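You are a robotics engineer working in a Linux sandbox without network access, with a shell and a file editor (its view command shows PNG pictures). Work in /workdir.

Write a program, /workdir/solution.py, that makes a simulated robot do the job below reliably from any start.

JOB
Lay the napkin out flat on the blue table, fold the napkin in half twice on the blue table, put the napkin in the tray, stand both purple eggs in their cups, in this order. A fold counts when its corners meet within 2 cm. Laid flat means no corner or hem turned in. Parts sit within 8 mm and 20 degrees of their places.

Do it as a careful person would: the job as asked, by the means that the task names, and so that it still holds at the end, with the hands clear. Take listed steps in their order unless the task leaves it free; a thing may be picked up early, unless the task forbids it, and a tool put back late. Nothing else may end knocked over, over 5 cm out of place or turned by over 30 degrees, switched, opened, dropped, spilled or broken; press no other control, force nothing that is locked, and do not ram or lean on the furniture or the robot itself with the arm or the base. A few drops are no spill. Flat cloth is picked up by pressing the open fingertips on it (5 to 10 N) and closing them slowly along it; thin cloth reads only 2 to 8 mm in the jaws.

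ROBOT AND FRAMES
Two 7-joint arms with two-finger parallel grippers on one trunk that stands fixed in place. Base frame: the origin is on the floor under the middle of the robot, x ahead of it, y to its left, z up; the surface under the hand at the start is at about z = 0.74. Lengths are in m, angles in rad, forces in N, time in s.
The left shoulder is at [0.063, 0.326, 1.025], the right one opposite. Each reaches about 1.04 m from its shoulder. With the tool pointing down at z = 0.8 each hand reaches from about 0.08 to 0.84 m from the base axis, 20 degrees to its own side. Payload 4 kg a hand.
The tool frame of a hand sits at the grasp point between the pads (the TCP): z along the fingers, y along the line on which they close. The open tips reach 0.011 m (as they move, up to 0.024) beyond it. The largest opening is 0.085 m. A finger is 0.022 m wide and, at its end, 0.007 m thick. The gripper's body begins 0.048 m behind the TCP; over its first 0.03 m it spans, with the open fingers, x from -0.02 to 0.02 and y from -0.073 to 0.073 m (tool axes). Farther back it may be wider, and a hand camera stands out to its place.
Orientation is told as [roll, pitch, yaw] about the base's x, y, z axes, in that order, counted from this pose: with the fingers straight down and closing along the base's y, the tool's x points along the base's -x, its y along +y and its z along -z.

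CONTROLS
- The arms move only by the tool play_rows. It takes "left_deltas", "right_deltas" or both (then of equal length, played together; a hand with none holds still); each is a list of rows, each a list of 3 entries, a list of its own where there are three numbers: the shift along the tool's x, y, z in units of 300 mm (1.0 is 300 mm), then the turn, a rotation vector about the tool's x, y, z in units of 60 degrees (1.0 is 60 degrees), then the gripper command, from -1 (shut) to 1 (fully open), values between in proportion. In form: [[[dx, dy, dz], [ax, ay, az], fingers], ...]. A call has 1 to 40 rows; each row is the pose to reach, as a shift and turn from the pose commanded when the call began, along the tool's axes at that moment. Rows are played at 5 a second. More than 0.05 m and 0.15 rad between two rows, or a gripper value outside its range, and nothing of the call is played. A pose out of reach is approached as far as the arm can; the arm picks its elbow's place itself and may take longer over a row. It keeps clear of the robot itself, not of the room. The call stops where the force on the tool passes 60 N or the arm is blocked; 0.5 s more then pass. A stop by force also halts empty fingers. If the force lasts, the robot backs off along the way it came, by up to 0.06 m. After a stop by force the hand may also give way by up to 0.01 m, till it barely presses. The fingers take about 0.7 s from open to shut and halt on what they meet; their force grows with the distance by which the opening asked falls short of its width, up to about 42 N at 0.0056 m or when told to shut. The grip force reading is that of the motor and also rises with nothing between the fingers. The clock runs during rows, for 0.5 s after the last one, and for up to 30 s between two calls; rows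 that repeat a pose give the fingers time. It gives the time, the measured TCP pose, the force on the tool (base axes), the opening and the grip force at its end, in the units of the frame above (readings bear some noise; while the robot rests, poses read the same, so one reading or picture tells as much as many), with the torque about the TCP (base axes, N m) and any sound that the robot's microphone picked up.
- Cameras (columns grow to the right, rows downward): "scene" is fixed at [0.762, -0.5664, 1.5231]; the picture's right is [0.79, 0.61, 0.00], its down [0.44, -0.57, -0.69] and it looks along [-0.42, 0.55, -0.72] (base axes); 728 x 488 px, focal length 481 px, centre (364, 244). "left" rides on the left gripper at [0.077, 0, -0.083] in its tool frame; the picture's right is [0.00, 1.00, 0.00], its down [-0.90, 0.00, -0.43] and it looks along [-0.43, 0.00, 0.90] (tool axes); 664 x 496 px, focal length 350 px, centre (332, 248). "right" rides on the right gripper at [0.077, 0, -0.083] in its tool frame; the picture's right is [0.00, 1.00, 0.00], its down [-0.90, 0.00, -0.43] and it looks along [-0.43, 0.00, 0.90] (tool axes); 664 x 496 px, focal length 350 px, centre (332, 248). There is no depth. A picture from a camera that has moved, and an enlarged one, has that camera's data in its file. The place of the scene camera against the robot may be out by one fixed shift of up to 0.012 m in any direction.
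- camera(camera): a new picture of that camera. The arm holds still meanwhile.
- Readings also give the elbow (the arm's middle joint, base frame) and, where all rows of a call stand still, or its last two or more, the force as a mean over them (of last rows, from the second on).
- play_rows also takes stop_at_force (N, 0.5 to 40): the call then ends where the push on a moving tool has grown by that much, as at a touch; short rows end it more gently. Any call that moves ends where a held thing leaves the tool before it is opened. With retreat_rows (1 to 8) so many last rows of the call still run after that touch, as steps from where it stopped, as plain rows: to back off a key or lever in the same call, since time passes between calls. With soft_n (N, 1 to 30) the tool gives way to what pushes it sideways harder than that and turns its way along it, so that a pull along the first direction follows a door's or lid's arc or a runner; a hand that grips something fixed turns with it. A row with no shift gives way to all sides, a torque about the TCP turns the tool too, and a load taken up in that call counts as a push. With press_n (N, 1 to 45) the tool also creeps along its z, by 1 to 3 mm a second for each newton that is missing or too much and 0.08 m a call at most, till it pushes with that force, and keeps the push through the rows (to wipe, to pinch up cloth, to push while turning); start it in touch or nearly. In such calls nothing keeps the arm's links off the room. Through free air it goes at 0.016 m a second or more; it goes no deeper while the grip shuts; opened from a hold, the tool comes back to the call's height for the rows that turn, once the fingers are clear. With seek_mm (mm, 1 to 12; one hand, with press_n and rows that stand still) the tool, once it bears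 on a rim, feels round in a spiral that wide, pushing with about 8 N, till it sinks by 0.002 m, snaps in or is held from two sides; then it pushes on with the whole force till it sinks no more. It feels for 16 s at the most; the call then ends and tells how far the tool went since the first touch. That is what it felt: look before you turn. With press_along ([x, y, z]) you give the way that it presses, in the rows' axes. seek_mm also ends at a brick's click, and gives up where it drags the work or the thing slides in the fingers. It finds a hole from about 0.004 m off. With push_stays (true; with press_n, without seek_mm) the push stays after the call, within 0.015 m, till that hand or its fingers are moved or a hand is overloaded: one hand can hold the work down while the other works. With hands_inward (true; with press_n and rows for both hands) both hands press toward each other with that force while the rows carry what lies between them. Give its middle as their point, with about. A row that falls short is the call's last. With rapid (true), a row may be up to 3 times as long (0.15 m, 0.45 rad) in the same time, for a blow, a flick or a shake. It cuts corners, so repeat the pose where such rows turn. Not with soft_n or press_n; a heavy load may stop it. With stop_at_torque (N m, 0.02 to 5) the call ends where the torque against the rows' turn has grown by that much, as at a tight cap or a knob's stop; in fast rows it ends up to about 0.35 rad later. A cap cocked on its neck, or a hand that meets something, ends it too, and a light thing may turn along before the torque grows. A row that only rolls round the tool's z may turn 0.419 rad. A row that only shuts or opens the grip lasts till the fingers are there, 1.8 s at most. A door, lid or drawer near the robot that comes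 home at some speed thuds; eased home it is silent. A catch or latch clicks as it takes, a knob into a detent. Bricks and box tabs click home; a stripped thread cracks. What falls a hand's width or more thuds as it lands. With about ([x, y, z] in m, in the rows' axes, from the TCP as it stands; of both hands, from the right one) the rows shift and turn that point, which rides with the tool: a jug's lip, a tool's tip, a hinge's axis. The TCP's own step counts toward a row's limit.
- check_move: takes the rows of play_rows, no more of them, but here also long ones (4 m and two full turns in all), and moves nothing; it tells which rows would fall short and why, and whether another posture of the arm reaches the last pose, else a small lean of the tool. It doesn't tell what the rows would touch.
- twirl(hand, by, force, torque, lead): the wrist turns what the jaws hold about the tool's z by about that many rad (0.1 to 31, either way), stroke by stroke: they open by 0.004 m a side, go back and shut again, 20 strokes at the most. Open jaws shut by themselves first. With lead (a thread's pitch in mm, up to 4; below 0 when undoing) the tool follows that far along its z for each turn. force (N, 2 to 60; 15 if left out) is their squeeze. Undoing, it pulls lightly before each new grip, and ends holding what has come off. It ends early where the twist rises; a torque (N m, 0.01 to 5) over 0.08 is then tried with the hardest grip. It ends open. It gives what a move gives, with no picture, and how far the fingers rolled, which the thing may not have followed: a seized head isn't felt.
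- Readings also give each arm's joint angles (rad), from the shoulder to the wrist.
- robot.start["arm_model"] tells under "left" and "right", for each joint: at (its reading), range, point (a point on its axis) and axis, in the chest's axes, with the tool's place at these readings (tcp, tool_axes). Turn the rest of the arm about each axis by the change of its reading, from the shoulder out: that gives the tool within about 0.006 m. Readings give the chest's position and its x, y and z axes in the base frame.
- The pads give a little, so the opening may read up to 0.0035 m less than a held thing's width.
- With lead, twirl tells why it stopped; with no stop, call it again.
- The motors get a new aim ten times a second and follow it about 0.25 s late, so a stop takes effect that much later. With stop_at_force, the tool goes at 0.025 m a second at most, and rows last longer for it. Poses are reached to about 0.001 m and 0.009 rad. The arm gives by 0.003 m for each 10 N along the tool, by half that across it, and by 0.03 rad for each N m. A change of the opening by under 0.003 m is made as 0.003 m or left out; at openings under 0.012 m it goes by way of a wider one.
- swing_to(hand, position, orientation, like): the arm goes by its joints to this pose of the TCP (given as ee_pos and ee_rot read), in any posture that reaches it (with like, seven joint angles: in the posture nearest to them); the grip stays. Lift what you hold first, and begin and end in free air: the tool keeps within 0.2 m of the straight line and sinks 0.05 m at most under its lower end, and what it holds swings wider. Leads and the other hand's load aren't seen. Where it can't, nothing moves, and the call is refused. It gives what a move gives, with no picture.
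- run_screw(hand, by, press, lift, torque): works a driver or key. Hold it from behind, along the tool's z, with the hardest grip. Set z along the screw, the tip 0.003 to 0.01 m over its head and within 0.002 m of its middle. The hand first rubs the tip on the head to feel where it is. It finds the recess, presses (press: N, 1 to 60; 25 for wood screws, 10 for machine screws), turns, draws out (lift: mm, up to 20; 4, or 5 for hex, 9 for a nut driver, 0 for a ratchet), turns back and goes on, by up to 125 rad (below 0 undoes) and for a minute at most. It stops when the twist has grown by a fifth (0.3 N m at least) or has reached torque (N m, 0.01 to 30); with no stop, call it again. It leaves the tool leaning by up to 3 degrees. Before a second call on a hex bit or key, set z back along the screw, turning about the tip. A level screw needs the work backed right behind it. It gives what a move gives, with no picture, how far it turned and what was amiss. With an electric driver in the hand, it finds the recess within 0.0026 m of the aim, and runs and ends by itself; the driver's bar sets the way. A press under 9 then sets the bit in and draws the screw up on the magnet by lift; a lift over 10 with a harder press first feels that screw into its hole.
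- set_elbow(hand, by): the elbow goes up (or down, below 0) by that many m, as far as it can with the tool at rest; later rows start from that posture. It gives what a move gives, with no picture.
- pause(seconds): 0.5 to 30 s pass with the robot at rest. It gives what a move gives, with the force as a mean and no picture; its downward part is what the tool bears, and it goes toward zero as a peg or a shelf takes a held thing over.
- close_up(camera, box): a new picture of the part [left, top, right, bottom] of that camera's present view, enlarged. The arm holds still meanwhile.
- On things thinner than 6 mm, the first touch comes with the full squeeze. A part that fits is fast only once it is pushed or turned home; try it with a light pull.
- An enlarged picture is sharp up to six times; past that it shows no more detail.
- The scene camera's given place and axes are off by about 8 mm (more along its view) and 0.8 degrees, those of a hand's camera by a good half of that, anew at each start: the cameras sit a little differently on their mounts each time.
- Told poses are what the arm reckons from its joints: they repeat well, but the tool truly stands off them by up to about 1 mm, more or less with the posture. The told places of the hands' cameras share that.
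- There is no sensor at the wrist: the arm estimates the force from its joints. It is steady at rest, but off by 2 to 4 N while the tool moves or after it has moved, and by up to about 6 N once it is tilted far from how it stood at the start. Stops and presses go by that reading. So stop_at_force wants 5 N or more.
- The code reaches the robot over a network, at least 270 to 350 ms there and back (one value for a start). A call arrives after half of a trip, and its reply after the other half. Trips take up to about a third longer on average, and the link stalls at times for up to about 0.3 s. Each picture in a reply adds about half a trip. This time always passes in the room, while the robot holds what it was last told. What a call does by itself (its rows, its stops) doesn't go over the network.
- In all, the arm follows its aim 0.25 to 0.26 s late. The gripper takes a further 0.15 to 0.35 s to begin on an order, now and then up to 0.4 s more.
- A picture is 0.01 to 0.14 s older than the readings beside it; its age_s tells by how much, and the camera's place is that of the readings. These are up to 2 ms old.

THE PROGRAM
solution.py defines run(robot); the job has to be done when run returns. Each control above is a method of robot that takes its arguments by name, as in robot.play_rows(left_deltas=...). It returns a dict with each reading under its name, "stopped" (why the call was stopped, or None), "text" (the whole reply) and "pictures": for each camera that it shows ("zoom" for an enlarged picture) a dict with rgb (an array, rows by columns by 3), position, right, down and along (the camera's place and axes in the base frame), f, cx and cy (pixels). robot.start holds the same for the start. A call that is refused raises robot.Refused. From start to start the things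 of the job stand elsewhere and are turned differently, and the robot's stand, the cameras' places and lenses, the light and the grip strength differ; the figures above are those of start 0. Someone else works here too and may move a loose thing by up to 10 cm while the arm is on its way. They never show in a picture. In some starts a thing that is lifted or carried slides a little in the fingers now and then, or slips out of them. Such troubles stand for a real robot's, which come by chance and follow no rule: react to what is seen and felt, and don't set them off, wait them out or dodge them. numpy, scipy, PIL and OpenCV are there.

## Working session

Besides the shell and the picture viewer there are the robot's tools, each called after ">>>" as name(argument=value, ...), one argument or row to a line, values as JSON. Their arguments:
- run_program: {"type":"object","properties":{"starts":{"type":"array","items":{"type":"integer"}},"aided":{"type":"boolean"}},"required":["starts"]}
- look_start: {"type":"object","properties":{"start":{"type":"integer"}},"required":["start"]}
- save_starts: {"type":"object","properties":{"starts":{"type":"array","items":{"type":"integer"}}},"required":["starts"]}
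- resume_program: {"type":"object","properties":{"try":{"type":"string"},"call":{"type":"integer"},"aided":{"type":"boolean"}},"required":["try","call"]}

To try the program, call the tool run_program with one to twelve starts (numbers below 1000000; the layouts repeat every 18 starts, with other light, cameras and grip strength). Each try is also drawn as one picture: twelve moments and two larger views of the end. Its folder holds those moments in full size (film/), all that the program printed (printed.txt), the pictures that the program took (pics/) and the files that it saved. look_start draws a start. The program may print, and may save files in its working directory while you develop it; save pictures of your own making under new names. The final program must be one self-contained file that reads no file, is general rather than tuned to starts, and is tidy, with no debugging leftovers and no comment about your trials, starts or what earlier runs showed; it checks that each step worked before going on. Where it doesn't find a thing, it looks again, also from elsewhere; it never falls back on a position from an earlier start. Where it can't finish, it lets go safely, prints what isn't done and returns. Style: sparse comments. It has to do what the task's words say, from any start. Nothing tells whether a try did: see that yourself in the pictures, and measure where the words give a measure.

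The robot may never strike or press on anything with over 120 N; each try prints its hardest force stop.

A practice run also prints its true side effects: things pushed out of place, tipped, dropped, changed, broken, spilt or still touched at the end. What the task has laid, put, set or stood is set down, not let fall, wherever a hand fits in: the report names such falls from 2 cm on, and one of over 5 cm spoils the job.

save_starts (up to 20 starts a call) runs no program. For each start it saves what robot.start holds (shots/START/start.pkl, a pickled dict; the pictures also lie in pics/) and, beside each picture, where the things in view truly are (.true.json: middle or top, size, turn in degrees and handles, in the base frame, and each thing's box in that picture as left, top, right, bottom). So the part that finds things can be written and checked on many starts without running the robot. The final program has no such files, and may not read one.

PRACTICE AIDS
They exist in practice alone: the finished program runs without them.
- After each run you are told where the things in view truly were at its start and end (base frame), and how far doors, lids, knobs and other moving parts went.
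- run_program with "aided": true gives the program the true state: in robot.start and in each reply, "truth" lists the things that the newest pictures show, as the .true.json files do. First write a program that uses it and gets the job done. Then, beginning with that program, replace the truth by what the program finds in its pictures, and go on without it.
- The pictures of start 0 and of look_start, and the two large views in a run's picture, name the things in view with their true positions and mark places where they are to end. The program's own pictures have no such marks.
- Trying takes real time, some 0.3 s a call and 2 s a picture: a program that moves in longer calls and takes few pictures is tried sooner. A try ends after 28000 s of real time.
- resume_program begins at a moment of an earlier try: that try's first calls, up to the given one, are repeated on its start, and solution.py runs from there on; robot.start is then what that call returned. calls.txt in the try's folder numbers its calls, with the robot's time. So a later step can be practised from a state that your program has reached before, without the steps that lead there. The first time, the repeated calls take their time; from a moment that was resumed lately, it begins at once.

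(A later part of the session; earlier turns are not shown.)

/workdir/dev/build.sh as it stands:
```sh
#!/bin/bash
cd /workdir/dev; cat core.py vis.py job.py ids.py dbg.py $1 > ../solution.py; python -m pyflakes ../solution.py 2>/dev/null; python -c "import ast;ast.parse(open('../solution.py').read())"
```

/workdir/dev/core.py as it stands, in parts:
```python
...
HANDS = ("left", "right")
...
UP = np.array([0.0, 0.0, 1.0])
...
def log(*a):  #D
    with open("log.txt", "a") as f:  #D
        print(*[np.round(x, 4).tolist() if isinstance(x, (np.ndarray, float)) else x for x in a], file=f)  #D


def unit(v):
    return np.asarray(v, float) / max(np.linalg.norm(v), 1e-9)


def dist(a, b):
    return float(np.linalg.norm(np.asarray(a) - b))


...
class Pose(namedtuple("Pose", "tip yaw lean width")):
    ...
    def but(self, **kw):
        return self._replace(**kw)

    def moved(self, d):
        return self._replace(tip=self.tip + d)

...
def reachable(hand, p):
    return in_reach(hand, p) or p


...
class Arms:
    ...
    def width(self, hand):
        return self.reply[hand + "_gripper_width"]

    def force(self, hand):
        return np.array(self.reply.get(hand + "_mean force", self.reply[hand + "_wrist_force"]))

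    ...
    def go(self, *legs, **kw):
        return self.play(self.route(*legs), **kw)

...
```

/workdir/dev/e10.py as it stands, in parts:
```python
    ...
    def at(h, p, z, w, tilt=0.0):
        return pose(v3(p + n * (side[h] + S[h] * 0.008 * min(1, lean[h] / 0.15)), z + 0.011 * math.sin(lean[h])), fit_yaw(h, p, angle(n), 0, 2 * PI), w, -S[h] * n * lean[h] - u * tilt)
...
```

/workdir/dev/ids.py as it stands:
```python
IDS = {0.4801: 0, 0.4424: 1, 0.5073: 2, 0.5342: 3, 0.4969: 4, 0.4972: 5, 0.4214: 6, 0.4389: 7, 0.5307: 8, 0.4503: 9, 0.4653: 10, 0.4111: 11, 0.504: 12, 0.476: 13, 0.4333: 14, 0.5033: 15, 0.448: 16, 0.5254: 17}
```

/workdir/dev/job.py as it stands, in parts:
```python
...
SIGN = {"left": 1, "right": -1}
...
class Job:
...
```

```bash
cd /workdir/dev; cat > e12.py <<'EOF'


def main(robot):
    J = Job(robot); A = J.arms
    now = dict(A.at)
    A.go(({h: reachable(h, p.moved(0.06 * UP)) for h, p in now.items()}, 0.02),
         ({h: reachable(h, now[h].but(tip=np.array([0.45, 0.19 + SIGN[h] * 0.11, 1.12]), lean=np.zeros(2))) for h in HANDS}, 0.04))
    for k in range(3):
        log([A.force(h) for h in HANDS], dist(A.at["left"].tip, A.at["right"].tip))
        way = unit(A.at["left"].tip - A.at["right"].tip)
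        A.go(({h: A.at[h].moved(SIGN[h] * way * 0.06) for h in HANDS}, 0.005), stop_at_force=5)
        log([A.force(h) for h in HANDS], dist(A.at["left"].tip, A.at["right"].tip), [A.width(h) for h in HANDS])
        A.reply = robot.pause(seconds=0.5)
        log(A.reply["text"])
        A.go(({h: A.at[h].moved(-SIGN[h] * way * 0.02) for h in HANDS}, 0.005))
EOF
./build.sh e12.py; cat e7.py; cat e10.py
```

```text
STARTS = [0, 1, 2, 3, 4, 5, 6, 7, 10, 12, 14, 16]


def main(robot):
    sid = IDS[min(IDS, key=lambda k: abs(k - robot.start["left_ee_pos"][0]))]
    order = STARTS.index(sid)
    A = Arms(robot)
    tray = [t for t in robot.start["truth"] if t["name"] == "breakfast tray"][0]["top"]
    xn, y0 = tray[0] - 0.195 + 0.06, tray[1] + 0.37
    S = {"left": 1, "right": -1}

    def look(tag, y=y0):
        up = {h: in_reach(h, A.at[h].but(tip=v3(A.at[h].tip, max(A.at[h].tip[2], 0.86)))) for h in HANDS}
        A.go(up, {"left": pose([xn + 0.04, y, 1.12], PI, OPEN, (-0.35, 0)), "right": pose([0.42, y - 0.40, 1.0], A.at["right"].yaw, 0.04)})
        A.shot("left"); T = nap(A.seen); c = np.array(T["own_corners"])
        log(tag, A.reply["time"], T["lies_open"], "top", T["top_z"], [round(dist(c[i], c[j]) * 1000) for i, j in ((0, 1), (1, 2), (2, 3), (3, 0), (0, 2), (1, 3))], T["centre"])
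        return T, c[:, :2]

    def pinch(G, force=7, shift=None):
        G = {h: in_reach(h, G[h], heading(G[h].yaw)) for h in G}
        G = {h: g.moved(v3(-0.008 * unit(g.lean) * min(1, np.linalg.norm(g.lean) / 0.15), 0.011 * math.sin(np.linalg.norm(g.lean)))) for h, g in G.items()}
        A.go({h: G[h].back(0.09) for h in G}, ({h: G[h].back(0.005) for h in G}, 0.03))
        now = dict(A.at)
        sh = v3((0, 0) if shift is None else shift)
        rows = [now] * 5 + [{h: now[h].but(width=now[h].width * f).moved(sh * (1 - f)) for h in G} for f in (0.87, 0.74, 0.61, 0.48, 0.35, 0, 0, 0)]
        A.play(rows, press_n=force)
        log("  pinch", [(round(float(A.at[h].tip[2]), 4), np.round(A.at[h].lean, 2).tolist(), round(A.at[h].yaw, 2), A.width(h)) for h in HANDS])
        return {h: A.at[h] for h in G}

    def held(mid, way, half, z, yaws, lean=(0, 0)):
        s = perp(heading(way))
        return {h: in_reach(h, pose(v3(mid + S[h] * s * half, z), yaws[h], 0, S[h] * s * lean[h == "right"])) for h in HANDS}

    def let_go(w):
        now = dict(A.at)
        A.play([{h: now[h].but(width=w) for h in HANDS}] * 2)
        A.go(({h: A.at[h].back(0.06) for h in HANDS}, 0.02))

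    A.swing("right", pose([0.45, -0.28, 1.02], PI, OPEN))
    A.swing("left", pose([0.45, 0.22, 1.02], PI, OPEN))
    T = nap(robot.start); c = np.array(T["own_corners"])[:, :2]
    sgn = -1
    for cyc in range(4):
        sgn, ks = (-1, (1, 0)) if cyc and T["lies_open"] > 0.7 and sgn == 1 else (1, (2, 3))
        diag = sgn == 1 or order % 3 == 2
        a = 0.028 if cyc == 0 else (0.035, 0.05)[order % 2] + 0.01 * diag
        back = 0.025 * ((order // 2 + cyc // 2) % 2)
        more = 0.04 * ((order // 4 + cyc) % 2)
        G, Y, out = {}, {}, {}
        for i, (h, k) in enumerate(zip(HANDS, ks)):
            inw = unit(np.array(T["centre"][:2]) - c[k])
            if diag:
                P, d, dfin = c[k] + a * inw, inw, unit([-sgn, -S[h]])
            else:
                e = unit(c[ks[1 - i]] - c[k]); d = perp(e) * np.sign(perp(e) @ inw); dfin = np.array([-sgn, 0])
                P = c[k] + a * d + 0.02 * e
            turn = wrap(angle(dfin) - angle(d))
            y = fit_yaw(h, P, angle(d) - PI / 2, turn)
            G[h], Y[h], out[h] = pose(v3(P, TABLE + 0.001), y, 0.042 if cyc == 0 else 0.05), y + turn, v3(-dfin)
        pinch(G)
        if min(A.width(h) for h in HANDS) > 0.0008:
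            half = SIDE / 2 - (a * 0.71 + 0.015 if diag else 0.025)
            xin = a * 0.71 + 0.015 if diag else a + 0.01
            xe = xn + SIDE - xin if sgn > 0 else xn + xin
            xs = xe - sgn * 0.35
            at = lambda x, z: held(np.array([x, y0]), 0, half, z, Y)
            A.go({h: in_reach(h, A.at[h].moved(0.05 * UP)) for h in HANDS}, (at(xs + sgn * 0.08, 1.11), 0.04), (at(xs, 1.085), 0.03))
            end = at(xe, 0.745)
            end = {h: in_reach(h, pose(end[h].tip - out[h] * back, Y[h], 0), heading(Y[h])) for h in HANDS}
            end = {h: p.moved(UP * 0.011 * math.sin(np.linalg.norm(p.lean))) for h, p in end.items()}
            A.go((at(xe - sgn * 0.02, 0.79), 0.025), ({h: end[h].moved(out[h] * back + 0.033 * UP) for h in HANDS}, 0.02), (end, 0.012))
            log("  held", [A.width(h) for h in HANDS])
            now = dict(A.at)
            rows = [now] * 4 + [{h: now[h].but(width=OPEN * f).moved(out[h] * 0.042 * f) for h in HANDS} for f in np.linspace(0.15, 1, 9)]
            rows += between(rows[-1], {h: rows[-1][h].moved(out[h] * more) for h in HANDS}, 0.008) + []
            A.play(rows + rows[-1:], press_n=6)
            A.go(({h: A.at[h].back(0.06) for h in HANDS}, 0.03))
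        else:
            let_go(0.05)
        T, c = look(f"flat{cyc} sgn={sgn} diag={diag} a={a:.3f} back={back} more={more}")
        if cyc and T["lies_open"] > 0.93 and min(dist(c[i], c[i - 1]) for i in range(4)) > 0.338:
            break
    if T["lies_open"] < 0.85:
        return

    def carry(G, length, mid, way, lean, floor=TABLE, inset=0.0, top=None):
        s = unit((G["left"].tip - G["right"].tip)[:2])
        turn = wrap(angle(perp(heading(way))) - angle(s), PI)
        half = dist(G["left"].tip, G["right"].tip) / 2 - 0.001
        m0 = (G["left"].tip + G["right"].tip)[:2] / 2
        fwd = heading(way); w0 = angle(s) - PI / 2
        at = lambda m, t, z: held(m, w0 + turn * t, half, z, {h: G[h].yaw + turn * t for h in HANDS}, lean)
        top = top or floor + length + 0.01
        start = mid - fwd * (length + inset)
        A.go((at(m0, 0, top), 0.025), *[(at(m0 + (start - m0) * t, t, top), 0.025) for t in (0.25, 0.5, 0.75, 1)])
        log("  hang", [A.width(h) for h in HANDS])
        A.shot("left")
        A.go((at(start, 1, floor + length + 0.01), 0.02), (at(mid - fwd * 0.03, 1, floor + 0.025), 0.018), (at(mid, 1, floor + 0.01), 0.012))
        let_go(0.025)

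    rot = 1.0
    centre = np.array([xn + 0.17, y0 - 0.02])
    e = {"left": (c[1] + c[2]) / 2, "right": (c[0] + c[3]) / 2}
    s = unit(e["left"] - e["right"])
    G = pinch({h: pose(v3(e[h] - S[h] * s * 0.018, TABLE + 0.001), fit_yaw(h, e[h], angle(S[h] * s), 0, 2 * PI), 0.05) for h in HANDS})
    if min(A.width(h) for h in HANDS) < 0.0008:
        return
    carry(G, SIDE / 2, centre - heading(rot) * SIDE / 4, rot + PI, (0, 0), inset=0.02)
    T, c = look("fold1")
    a, b = (c[1] + c[2]) / 2, (c[0] + c[3]) / 2
    m = (a + b) / 2; n = perp(unit(a - b)); n *= np.sign(n @ (np.array(T["centre"][:2]) - m))
    P = {"left": m + n * 0.025, "right": m + n * (SIDE / 2 - 0.016)}
    lean = (0.1, 0.32)
    G = pinch({h: pose(v3(P[h], TABLE + 0.001), fit_yaw(h, P[h], angle(n), 0, 2 * PI), (0.05, 0.065)[order % 2], -S[h] * n * lean[h == "right"]) for h in HANDS})
    if min(A.width(h) for h in HANDS) < 0.0008:
        return
    carry(G, SIDE / 2, np.array([xn + 0.08, y0 - 0.1]), PI, lean, inset=0.02)
    T, c = look("fold2")
    cen = np.array(T["centre"][:2])
    xc = c[:, 0].mean() - 0.172
    P = {h: np.array([xc + 0.01 + 0.005 * (order % 3), cen[1] + S[h] * 0.068]) for h in HANDS}
    G = pinch({h: pose(v3(P[h], TABLE + 0.001), 1.5 * PI, 0.06, (0, S[h] * lean[h == "right"])) for h in HANDS}, shift=np.array([0.03, 0]) * (order // 3 % 2))
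    if min(A.width(h) for h in HANDS) < 0.0008:
        return
    carry(G, SIDE / 2 - 0.02, np.array([tray[0] - 0.075, tray[1]]), PI, lean, 0.745, top=0.96)
    T, c = look(f"tray at {order % 3} shift={order // 3 % 2} goal {tray}", tray[1] + 0.1)
def main(robot):
    A = Arms(robot)
    S = {"left": 1, "right": -1}
    A.shot("left"); T = nap(A.seen); c = np.array(T["own_corners"])[:, :2]
    home = dict(A.at)
    a, b = (c[0] + c[3]) / 2, (c[1] + c[2]) / 2
    u = unit(b - a); n = perp(u); n *= np.sign(n @ (np.array(T["centre"][:2]) - (a + b) / 2))
    def truth(tag, cam="left"):
        A.shot(cam); T = nap(A.seen); c = np.array(T["own_corners"])
        q = np.stack([(c[:, :2] - b) @ u, (c[:, :2] - b) @ n, c[:, 2] - TABLE], 1)
        log(tag, np.round(q * 1000).astype(int).tolist(), "spread", round(1000 * max(dist(p, q) for p in c for q in c)), [A.width(h) for h in HANDS])
        return T, c[:, :2]
    truth("start")
    lean = {"left": 0.1, "right": 0.3}
    W = 0.043
    side = {"left": 0.016, "right": 0.156}
    def at(h, p, z, w, tilt=0.0):
        return pose(v3(p + n * (side[h] + S[h] * 0.008 * min(1, lean[h] / 0.15)), z + 0.011 * math.sin(lean[h])), fit_yaw(h, p, angle(n), 0, 2 * PI), w, -S[h] * n * lean[h] - u * tilt)
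    G = {h: at(h, a + u * 0.017, TABLE + 0.001, W) for h in HANDS}
    A.go({h: G[h].back(0.09) for h in G}, ({h: G[h].back(0.005) for h in G}, 0.03))
    now = dict(A.at)
    A.play([now] * 5 + [{h: now[h].but(width=W * f).moved(v3(u) * W / 2 * (1 - f)) for h in G} for f in (0.87, 0.74, 0.61, 0.48, 0.35, 0, 0, 0)], press_n=7)
    truth("pinched")
    p0, p1 = a + u * 0.038, b - u * 0.038
    A.go(*[({h: at(h, p0 + (p1 - p0) * t, TABLE + z, 0) for h in HANDS}, 0.02) for t, z in ((0.08, 0.04), (0.25, 0.09), (0.5, 0.11), (0.75, 0.085), (0.9, 0.045))])
    T, c = truth("near")
    p1 = (c[1] + c[2]) / 2 - u * 0.040
    A.go(({h: at(h, p1, TABLE + 0.010, 0) for h in HANDS}, 0.015))
    truth("carried")
    A.play([{h: A.at[h].but(width=OPEN) for h in HANDS}] * 3)
    truth("opened"); A.shot("right")
    G = {h: at(h, p1 - u * 0.020, TABLE + 0.004, 0, 0.06) for h in HANDS}
    A.go(({h: A.at[h].moved(0.035 * UP) for h in HANDS}, 0.02), ({h: G[h].moved(0.04 * UP) for h in HANDS}, 0.02, 5), (G, 0.015))
    now = dict(A.at)
    A.play([now] * 4 + [{h: now[h].but(width=OPEN * f).moved(v3(u) * 0.042 * f) for h in HANDS} for f in list(np.linspace(0.15, 1, 12)) + [1, 1]], press_n=6)
    truth("swept"); A.shot("right")
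    A.go(({h: A.at[h].back(0.08) for h in HANDS}, 0.02), home)
    T, c = truth("end")
    tray = np.array([0.452, -0.18])
    h = "right"
    cen = np.array(T["centre"][:2]); W = 0.05
    P = cen - u * (0.088 - 0.018)
    G = pose(v3(P, TABLE + 0.001), fit_yaw(h, P, angle(n), 0, 2 * PI), W)
    A.go({"left": home["left"].moved([0, 0.2, 0]), h: G.back(0.12)}); A.go(({h: G.back(0.005)}, 0.03))
    now = A.at[h]
    A.play([{h: now}] * 5 + [{h: now.but(width=W * f).moved(v3(u) * W / 2 * (1 - f))} for f in (0.87, 0.74, 0.61, 0.48, 0.35, 0, 0, 0)], press_n=7)
    truth("pinch4", "right")
    g = A.at[h]; turn = wrap(-PI / 2 - angle(-u))
    A.go(({h: g.but(tip=v3((tray[0], tray[1] + 0.22), 0.765), yaw=g.yaw + turn)}, 0.012, 12))
    truth("turned", "scene")
    g = A.at[h]
    A.go(({h: g.but(tip=v3((tray[0], tray[1] + 0.17), 0.80))}, 0.015), ({h: g.but(tip=v3((tray[0], tray[1] + 0.05), 0.80))}, 0.015))
    truth("over", "scene")
    A.go(({h: g.but(tip=v3((tray[0], tray[1] - 0.02), 0.765))}, 0.015), ({h: g.but(tip=v3((tray[0], tray[1] - 0.05), 0.753))}, 0.015))
    A.play([{h: A.at[h].but(width=0.06)}] * 3)
    A.go({h: A.at[h].but(tip=v3(tray, 0.95))})
    truth("tray", "right")
```

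>>> resume_program(
  try="018_start0",
  call=4,
  aided=false,
)

```text
start 0: the program ran to its end; ended at 45 s after 10 calls; force stops 0; side effects: napkin is still touched; picture: runs/020_start0/film.png
truly, at the start (base frame, m): napkin middle [0.569, 0.157, 0.756], its own corners [[0.532, 0.149, 0.741], [0.465, 0.186, 0.754], [0.565, 0.277, 0.741], [0.7, 0.075, 0.741]], 31% lying open; blue table top [0.597, 0.298, 0.74], turned 90.0 degrees; breakfast tray top [0.452, -0.18, 0.745], turned -90.0 degrees; purple egg middle [0.382, -0.395, 0.775], turned 90.0 degrees; purple egg middle [0.45, -0.395, 0.775], turned 90.0 degrees; tray middle [0.452, -0.18, 0.75], turned -90.0 degrees; double egg cup middle [0.575, -0.18, 0.76], turned 90.0 degrees; drying stand middle [0.416, -0.395, 0.747], turned 180.0 degrees; green iced cake middle [0.417, 0.5, 0.752], turned -175.0 degrees
truly, at the end (base frame, m): napkin middle [0.45, 0.195, 0.986], its own corners [[0.419, 0.033, 0.818], [0.401, 0.311, 0.839], [0.442, 0.326, 1.074], [0.451, 0.05, 1.105]], 16% lying open; blue table top [0.597, 0.298, 0.74], turned 90.0 degrees; breakfast tray top [0.452, -0.18, 0.745], turned -90.0 degrees; purple egg middle [0.382, -0.395, 0.775], turned 90.0 degrees; purple egg middle [0.45, -0.395, 0.775], turned 90.0 degrees; green iced cake middle [0.417, 0.5, 0.752], turned -175.0 degrees
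truly, parts that move: pink cake box right side turns from 90 (shut) to 0 (open) degrees: 0 at the start, 0 to 0 on the way, 0 at the end; pink cake box right back ear turns from 90 (shut) to 0 (open) degrees: 0 at the start, 0 to 0 on the way, 0 at the end; pink cake box right lid wing turns from 90 (shut) to 0 (open) degrees: 0 at the start, 0 to 0 on the way, 0 at the end; pink cake box right front ear turns from 90 (shut) to 0 (open) degrees: -0 at the start, -0 to -0 on the way, -0 at the end
```

```bash
cd /workdir; cat runs/020_start0/log.txt | grep -v -E "joint|elbow|chest|ee_rot|moment"; ls runs/020_start0/film
```

```text
[array([-0.9, -0.7,  1.3]), array([-1.5, -0.1, -0.5])] 0.22
   ! 30.7 stopped in row 10 (right hand): the force on the tool changed by as much as was asked; the commanded pose now lies on the row's line, as far along as the tool got
[array([-1.4, -1.6,  0.9]), array([1. , 3.4, 0.6])] 0.2929 [0.0019, 0.0019]
time: 32.0
left_ee_pos: [0.452, 0.3379, 1.1415]
left_wrist_force: [-1.5, -2.0, 0.9]
left_mean force: [-1.39, -1.85, 0.87]
left_gripper_width: 0.0019
left_grasp_force: 42.0
right_ee_pos: [0.4489, 0.0443, 1.1397]
right_wrist_force: [0.9, 3.5, 0.6]
right_mean force: [0.94, 3.37, 0.69]
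right_gripper_width: 0.0019
right_grasp_force: 41.3
[array([-2. ,  0.2,  0.8]), array([ 0.7, -0.5, -0.4])] 0.2529
   ! 36.0 stopped in row 6 (right hand): the force on the tool changed by as much as was asked; the commanded pose now lies on the row's line, as far along as the tool got
[array([-0.6, -2.1,  0.7]), array([0.2, 2.7, 0.6])] 0.2919 [0.0019, 0.0019]
time: 37.4
left_ee_pos: [0.4513, 0.3371, 1.1414]
left_wrist_force: [-0.6, -2.5, 0.5]
left_mean force: [-0.54, -2.36, 0.68]
left_gripper_width: 0.0019
left_grasp_force: 41.9
right_ee_pos: [0.4488, 0.0445, 1.1401]
right_wrist_force: [0.3, 2.7, 0.6]
right_mean force: [0.28, 2.83, 0.74]
right_gripper_width: 0.0019
right_grasp_force: 41.9
[array([-0.7,  0.5, -0.1]), array([-1.1, -1.8, -0.3])] 0.2519
   ! 41.4 stopped in row 6 (right hand): the force on the tool changed by as much as was asked; the commanded pose now lies on the row's line, as far along as the tool got
[array([-1.6, -2.7,  0.1]), array([-0.9,  2.6,  0.1])] 0.2923 [0.0019, 0.0019]
time: 42.7
left_ee_pos: [0.4517, 0.3373, 1.1411]
left_wrist_force: [-1.5, -3.0, 0.2]
left_mean force: [-1.64, -2.95, 0.06]
left_gripper_width: 0.0019
left_grasp_force: 41.8
right_ee_pos: [0.449, 0.0443, 1.1398]
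right_wrist_force: [-0.8, 2.7, 0.2]
right_mean force: [-0.88, 2.63, 0.12]
right_gripper_width: 0.0019
right_grasp_force: 41.3
00_0s.png
01_9s.png
02_9s.png
03_17s.png
04_24s.png
05_24s.png
06_31s.png
07_31s.png
08_36s.png
09_41s.png
10_41s.png
11_45s.png
```

```bash
cd /workdir/runs; ls -d 0* | tr '\n' ' '; echo; grep -h -E "^fold|^tray" 007_*/log.txt | cut -c1-150 | head -50; for d in 008* 009* 010* 011* 012* 013*; do echo == $d; grep -h -E "^fold|^tray|^end|^start|^swept" $d/log.txt | cut -c1-190 | head -8; done 2>/dev/null | head -90
```

```text
002_start0 003_start0 003_start2 003_start3 003_start4 004_start0 004_start1 004_start10 004_start12 004_start14 004_start16 004_start2 004_start5 005_start16 006_start0 006_start10 006_start14 006_start16 006_start2 006_start3 006_start6 006_start7 007_start0 007_start10 007_start14 007_start16 007_start2 007_start3 007_start6 007_start7 008_start0 009_start0 010_start0 010_start1 010_start10 010_start12 010_start14 010_start16 010_start2 010_start3 010_start4 010_start5 010_start6 010_start7 011_start0 012_start0 013_start0 014_start0 015_start0 016_start16 016_start9 017_start0 017_start11 017_start13 017_start15 017_start2 017_start4 017_start8 017_start9 018_start0 018_start12 018_start14 018_start16 018_start3 018_start5 018_start6 018_start7 019_start0 020_start0 
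fold1 roll=0.0 95.1 0.51 top 0.753 d01,12,23,30,02,13 [350, 12, 349, 9, 358, 341]
fold2 128.7 0.25 top 0.767 d01,12,23,30,02,13 [14, 7, 28, 33, 10, 20]
fold1 roll=0.4 105.7 0.51 top 0.756 d01,12,23,30,02,13 [340, 28, 348, 7, 354, 333]
fold2 137.9 0.29 top 0.767 d01,12,23,30,02,13 [61, 78, 20, 70, 71, 90]
fold1 roll=0.4 132.1 0.51 top 0.759 d01,12,23,30,02,13 [338, 33, 343, 26, 363, 320]
fold2 161.7 0.28 top 0.77 d01,12,23,30,02,13 [15, 83, 43, 88, 83, 92]
fold1 roll=0.4 101.8 0.57 top 0.78 d01,12,23,30,02,13 [278, 89, 345, 322, 298, 406]
fold1 roll=0.0 99.0 0.54 top 0.755 d01,12,23,30,02,13 [349, 69, 340, 20, 325, 361]
fold2 131.7 0.28 top 0.77 d01,12,23,30,02,13 [12, 72, 42, 25, 61, 36]
== 008_start0
start 128.7 0.25 0.767 [[393, 162, 741], [403, 172, 741], [396, 171, 743], [423, 176, 741]] [0.489, 0.093, 0.744]
== 009_start0
start 95.5 0.51 0.753 [[673, 113, 741], [375, 297, 745], [373, 308, 749], [665, 117, 742]] [0.48, 0.142, 0.742]
== 010_start0
fold1 175.4 0.52 top 0.756 [356, 23, 347, 39, 334, 369] [0.474, 0.164, 0.742]
fold2 208.1 0.27 top 0.764 [50, 62, 42, 38, 29, 22] [0.464, 0.103, 0.744]
tray at 0 shift=0 goal [0.452, -0.18, 0.745] 240.7 0.26 top 0.77 [38, 68, 51, 32, 45, 18] [0.443, -0.177, 0.75]
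== 010_start1
== 010_start10
fold1 113.0 0.5 top 0.755 [356, 7, 354, 7, 360, 350] [0.429, 0.214, 0.742]
fold2 144.1 0.27 top 0.758 [20, 15, 23, 15, 32, 18] [0.42, 0.157, 0.743]
tray at 2 shift=0 goal [0.402, -0.13, 0.745] 173.3 0.28 top 0.768 [40, 24, 50, 17, 60, 33] [0.377, -0.125, 0.75]
== 010_start12
== 010_start14
fold1 145.2 0.5 top 0.757 [357, 12, 353, 4, 357, 353] [0.426, 0.111, 0.742]
fold2 176.5 0.26 top 0.772 [3, 35, 22, 17, 37, 15] [0.413, 0.053, 0.744]
tray at 1 shift=1 goal [0.402, -0.23, 0.745] 203.7 0.25 top 0.775 [15, 38, 50, 4, 52, 12] [0.383, -0.227, 0.751]
== 010_start16
fold1 143.6 0.51 top 0.754 [346, 36, 341, 31, 371, 316] [0.423, 0.061, 0.742]
fold2 175.2 0.27 top 0.771 [50, 16, 28, 43, 66, 17] [0.408, 0.009, 0.744]
tray at 2 shift=1 goal [0.402, -0.28, 0.745] 202.5 0.26 top 0.785 [47, 25, 30, 43, 70, 19] [0.378, -0.281, 0.751]
== 010_start2
fold1 163.5 0.53 top 0.755 [350, 28, 346, 56, 326, 370] [0.428, 0.107, 0.742]
fold2 192.7 0.24 top 0.773 [31, 47, 50, 48, 74, 46] [0.422, 0.024, 0.752]
== 010_start3
== 010_start4
== 010_start5
fold1 160.9 0.49 top 0.764 [351, 37, 344, 32, 373, 321] [0.473, 0.199, 0.743]
fold2 193.0 0.26 top 0.776 [7, 17, 15, 39, 23, 32] [0.462, 0.163, 0.745]
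tray at 2 shift=1 goal [0.452, -0.13, 0.745] 219.2 0.25 top 0.775 [8, 35, 28, 35, 43, 28] [0.432, -0.128, 0.751]
== 010_start6
fold1 147.6 0.51 top 0.753 [353, 12, 355, 13, 365, 343] [0.532, 0.111, 0.741]
fold2 181.2 0.26 top 0.777 [50, 64, 1, 51, 50, 65] [0.531, 0.038, 0.748]
tray at 0 shift=0 goal [0.502, -0.23, 0.745] 216.3 0.27 top 0.777 [52, 96, 12, 58, 64, 85] [0.513, -0.242, 0.752]
== 010_start7
fold1 167.4 0.52 top 0.755 [336, 12, 342, 50, 335, 342] [0.526, 0.109, 0.742]
fold2 200.5 0.25 top 0.772 [73, 79, 62, 52, 24, 24] [0.506, 0.062, 0.747]
tray at 1 shift=0 goal [0.502, -0.23, 0.745] 233.0 0.24 top 0.78 [72, 95, 31, 19, 24, 80] [0.502, -0.254, 0.757]
== 011_start0
start 95.5 0.51 0.753 [[673, 113, 741], [375, 297, 745], [373, 308, 749], [665, 117, 742]] spread 358
end 122.5 0.25 0.763 [[665, 125, 741], [640, 115, 755], [658, 124, 758], [658, 128, 742]] spread 30
== 012_start0
start 95.5 0.51 0.753 [[673, 113, 741], [375, 297, 745], [373, 308, 749], [665, 117, 742]] spread 358
swept 119.8 0.26 0.761 [[729, 89, 741], [702, 67, 753], [716, 84, 757], [723, 92, 742]] spread 37
end 126.2 0.26 0.76 [[729, 89, 741], [701, 67, 753], [715, 84, 757], [723, 92, 743]] spread 38
== 013_start0
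start 95.5 0.51 0.753 [[673, 113, 741], [375, 297, 745], [373, 308, 749], [665, 117, 742]] spread 358
swept 123.3 0.28 0.761 [[689, 109, 741], [688, 81, 749], [709, 97, 742], [683, 113, 742]] spread 33
end 129.0 0.28 0.759 [[689, 108, 741], [689, 81, 752], [708, 97, 746], [682, 113, 742]] spread 34
```

```bash
cd /workdir/dev; sed -n '/def carry/,$p' e8.py | tail -45; cat dv.py
```

```text
import pickle, json, glob, os, sys
from PIL import Image
_d=os.path.dirname(os.path.abspath(__file__))
exec(open(_d+'/core.py').read()); exec(open(_d+'/vis.py').read())
def pics(run):
    D=pickle.load(open(f'{run}/dump.pkl','rb')); fs=sorted(glob.glob(f'{run}/pics/*_zoom.png'))
    if len(fs)!=len(D): fs=fs[-len(D):]
    for d,f in zip(D,fs):
        p={k:(np.array(v) if isinstance(v,list) else v) for k,v in json.load(open(f[:-3]+'json')).items()}
        p['open']=d['open']; d['file']=f; d['pic']=corrected(p,d['mount']); d['nap']=nap({'truth':d['truth'] or []})
        d['name']=os.path.basename(run.rstrip('/')).replace('start','s')+f" t{d['time']:.0f}"
        yield d
def rgb(d):
    d['pic']['rgb']=np.array(Image.open(d['file']).convert('RGB')); return d['pic']
def tile(d,span,px,centre=None,marks=True):
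    pic=rgb(d); T=d['nap']
    c=np.array(centre if centre is not None else T['centre'][:2] if T else onto(pic,[332,248],TABLE))
    pl=Plan(pic,c-span/2,c+span/2+span/px,0.741,span/px); im=np.ascontiguousarray(pl.rgb[:px,:px][::-1,::-1].clip(0,255).astype('u1'))
    if T and marks:
        for j,q in enumerate(T['own_corners']):
            rc=(np.array(q[:2])-pl.lo)/pl.res; P=(int(px-1-rc[1]),int(px-1-rc[0]))
            cv2.circle(im,P,2,(255,0,0),-1); cv2.putText(im,f"{j}",(P[0]+3,P[1]),0,0.4,(255,0,0),1)
    cv2.putText(im,d['name']+(f" {T['lies_open']}" if T else '')+' '+d['tag'],(2,11),0,0.4,(255,255,255),1)
    return im
def sheet(tiles,cols,out='/workdir/w/m.png'):
    tiles=list(tiles)
    while len(tiles)%cols: tiles.append(tiles[0]*0)
    Image.fromarray(np.vstack([np.hstack(tiles[i:i+cols]) for i in range(0,len(tiles),cols)])).save(out)
def high(d): return d['pic']['position'][2]>1.2 and d['time']>73
if __name__=='__main__':
    cols,span,px=int(sys.argv[1]),float(sys.argv[2]),int(sys.argv[3]); cond=sys.argv[4]
    sheet([tile(d,span,px) for r in sys.argv[5:] for d in pics(r) if eval(cond,globals(),dict(d=d,t=d['time'],tag=d['tag']))][:60],cols)
```

```bash
cd /workdir/runs; cat 014_start0/log.txt 015_start0/log.txt | cut -c1-170; ls 015_start0/pics; cat ../dev/mont.py
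```

```text
start [[179, 0, 1], [-171, 4, 5], [-179, -4, 9], [170, 0, 2]] spread 358 [0.0848, 0.04]
pinched [[167, 6, 1], [-145, -3, 1], [-148, -10, 5], [143, -1, 2]] spread 316 [0.0019, 0.0026]
tent [[118, -22, 1], [-99, -5, 1], [-102, -14, 2], [93, -25, 2]] spread 220 [0.0019, 0.0026]
hang [[26, -24, 25], [-1, 5, 33], [0, -22, 59], [29, -34, 59]] spread 56 [0.0019, 0.0026]
touch [[52, -30, 1], [21, 8, 2], [32, -19, 22], [72, -32, 23]] spread 68 [0.0019, 0.0026]
half [[64, -29, 1], [13, 21, 1], [8, -22, 1], [56, -30, 2]] spread 72 [0.0019, 0.0026]
laid [[33, -29, 1], [5, 22, 1], [-12, -25, 1], [7, -33, 1]] spread 59 [0.0019, 0.0029]
end [[33, -29, 1], [6, 22, 1], [-12, -25, 1], [7, -33, 1]] spread 58 [0.0851, 0.0403]
start [[-354, 0, 1], [-4, 4, 5], [4, -4, 9], [-345, 0, 2]] spread 358 [0.0848, 0.04]
pinched [[-315, 0, 2], [-7, 1, 5], [0, -6, 8], [-314, 15, 18]] spread 316 [0.0045, 0.0029]
near [[-64, 2, 41], [-7, 1, 4], [1, -7, 8], [-63, 15, 57]] spread 84 [0.0029, 0.0029]
carried [[-45, -2, 11], [-7, 1, 5], [0, -8, 13], [-44, 12, 28]] spread 51 [0.0029, 0.0029]
opened [[-39, -2, 16], [-5, 1, 3], [1, -8, 13], [-10, 8, 18]] spread 41 [0.0848, 0.0851]
swept [[-18, -4, 18], [-7, -2, 1], [-1, -7, 5], [-5, 1, 8]] spread 21 [0.0858, 0.0851]
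end [[-16, -4, 16], [-7, -2, 1], [-1, -7, 4], [-5, 1, 7]] spread 20 [0.0851, 0.04]
pinch4 [[-15, -3, 16], [-6, -1, 1], [0, -6, 4], [-4, 2, 7]] spread 20 [0.0851, 0.0061]
turned [[-176, 33, 14], [-161, 22, 1], [-162, 14, 5], [-160, 24, 8]] spread 26 [0.0851, 0.0029]
over [[-302, 176, 11], [-293, 160, 1], [-295, 157, 5], [-289, 166, 6]] spread 21 [0.0851, 0.0029]
tray [[-353, 250, 19], [-342, 228, 6], [-343, 227, 11], [-338, 237, 12]] spread 28 [0.0851, 0.0595]
038_left.json
038_left.png
039_left.json
039_left.png
040_left.json
040_left.png
044_left.json
044_left.png
047_left.json
047_left.png
049_left.json
049_left.png
052_left.json
052_left.png
053_right.json
053_right.png
057_left.json
057_left.png
058_right.json
058_right.png
060_left.json
060_left.png
065_right.json
065_right.png
068_scene.json
068_scene.png
070_scene.json
070_scene.png
074_right.json
074_right.png
import sys
from PIL import Image, ImageDraw
def mont(out, files, cols=2, scale=1.0):
    ims=[Image.open(f).convert('RGB') for f in files]
    w=int(max(i.width for i in ims)*scale); h=int(max(i.height for i in ims)*scale)
    rows=(len(ims)+cols-1)//cols
    M=Image.new('RGB',(w*cols,h*rows))
    for k,(i,f) in enumerate(zip(ims,files)):
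        i=i.resize((int(i.width*scale),int(i.height*scale)),Image.LANCZOS)
        ImageDraw.Draw(i).text((3,3),'/'.join(f.split('/')[-3:]).replace('pics/',''),fill=(255,0,0))
        M.paste(i,((k%cols)*w,(k//cols)*h))
    M.save(out)
if __name__=='__main__':
    mont(sys.argv[1],sys.argv[4:],int(sys.argv[2]),float(sys.argv[3]))
```

```bash
cd /workdir/runs/015_start0/pics; python ../../../dev/mont.py /workdir/w/m.png 3 0.75 040_left.png 047_left.png 052_left.png 057_left.png 060_left.png 074_right.png
```

```text
(no output)
```

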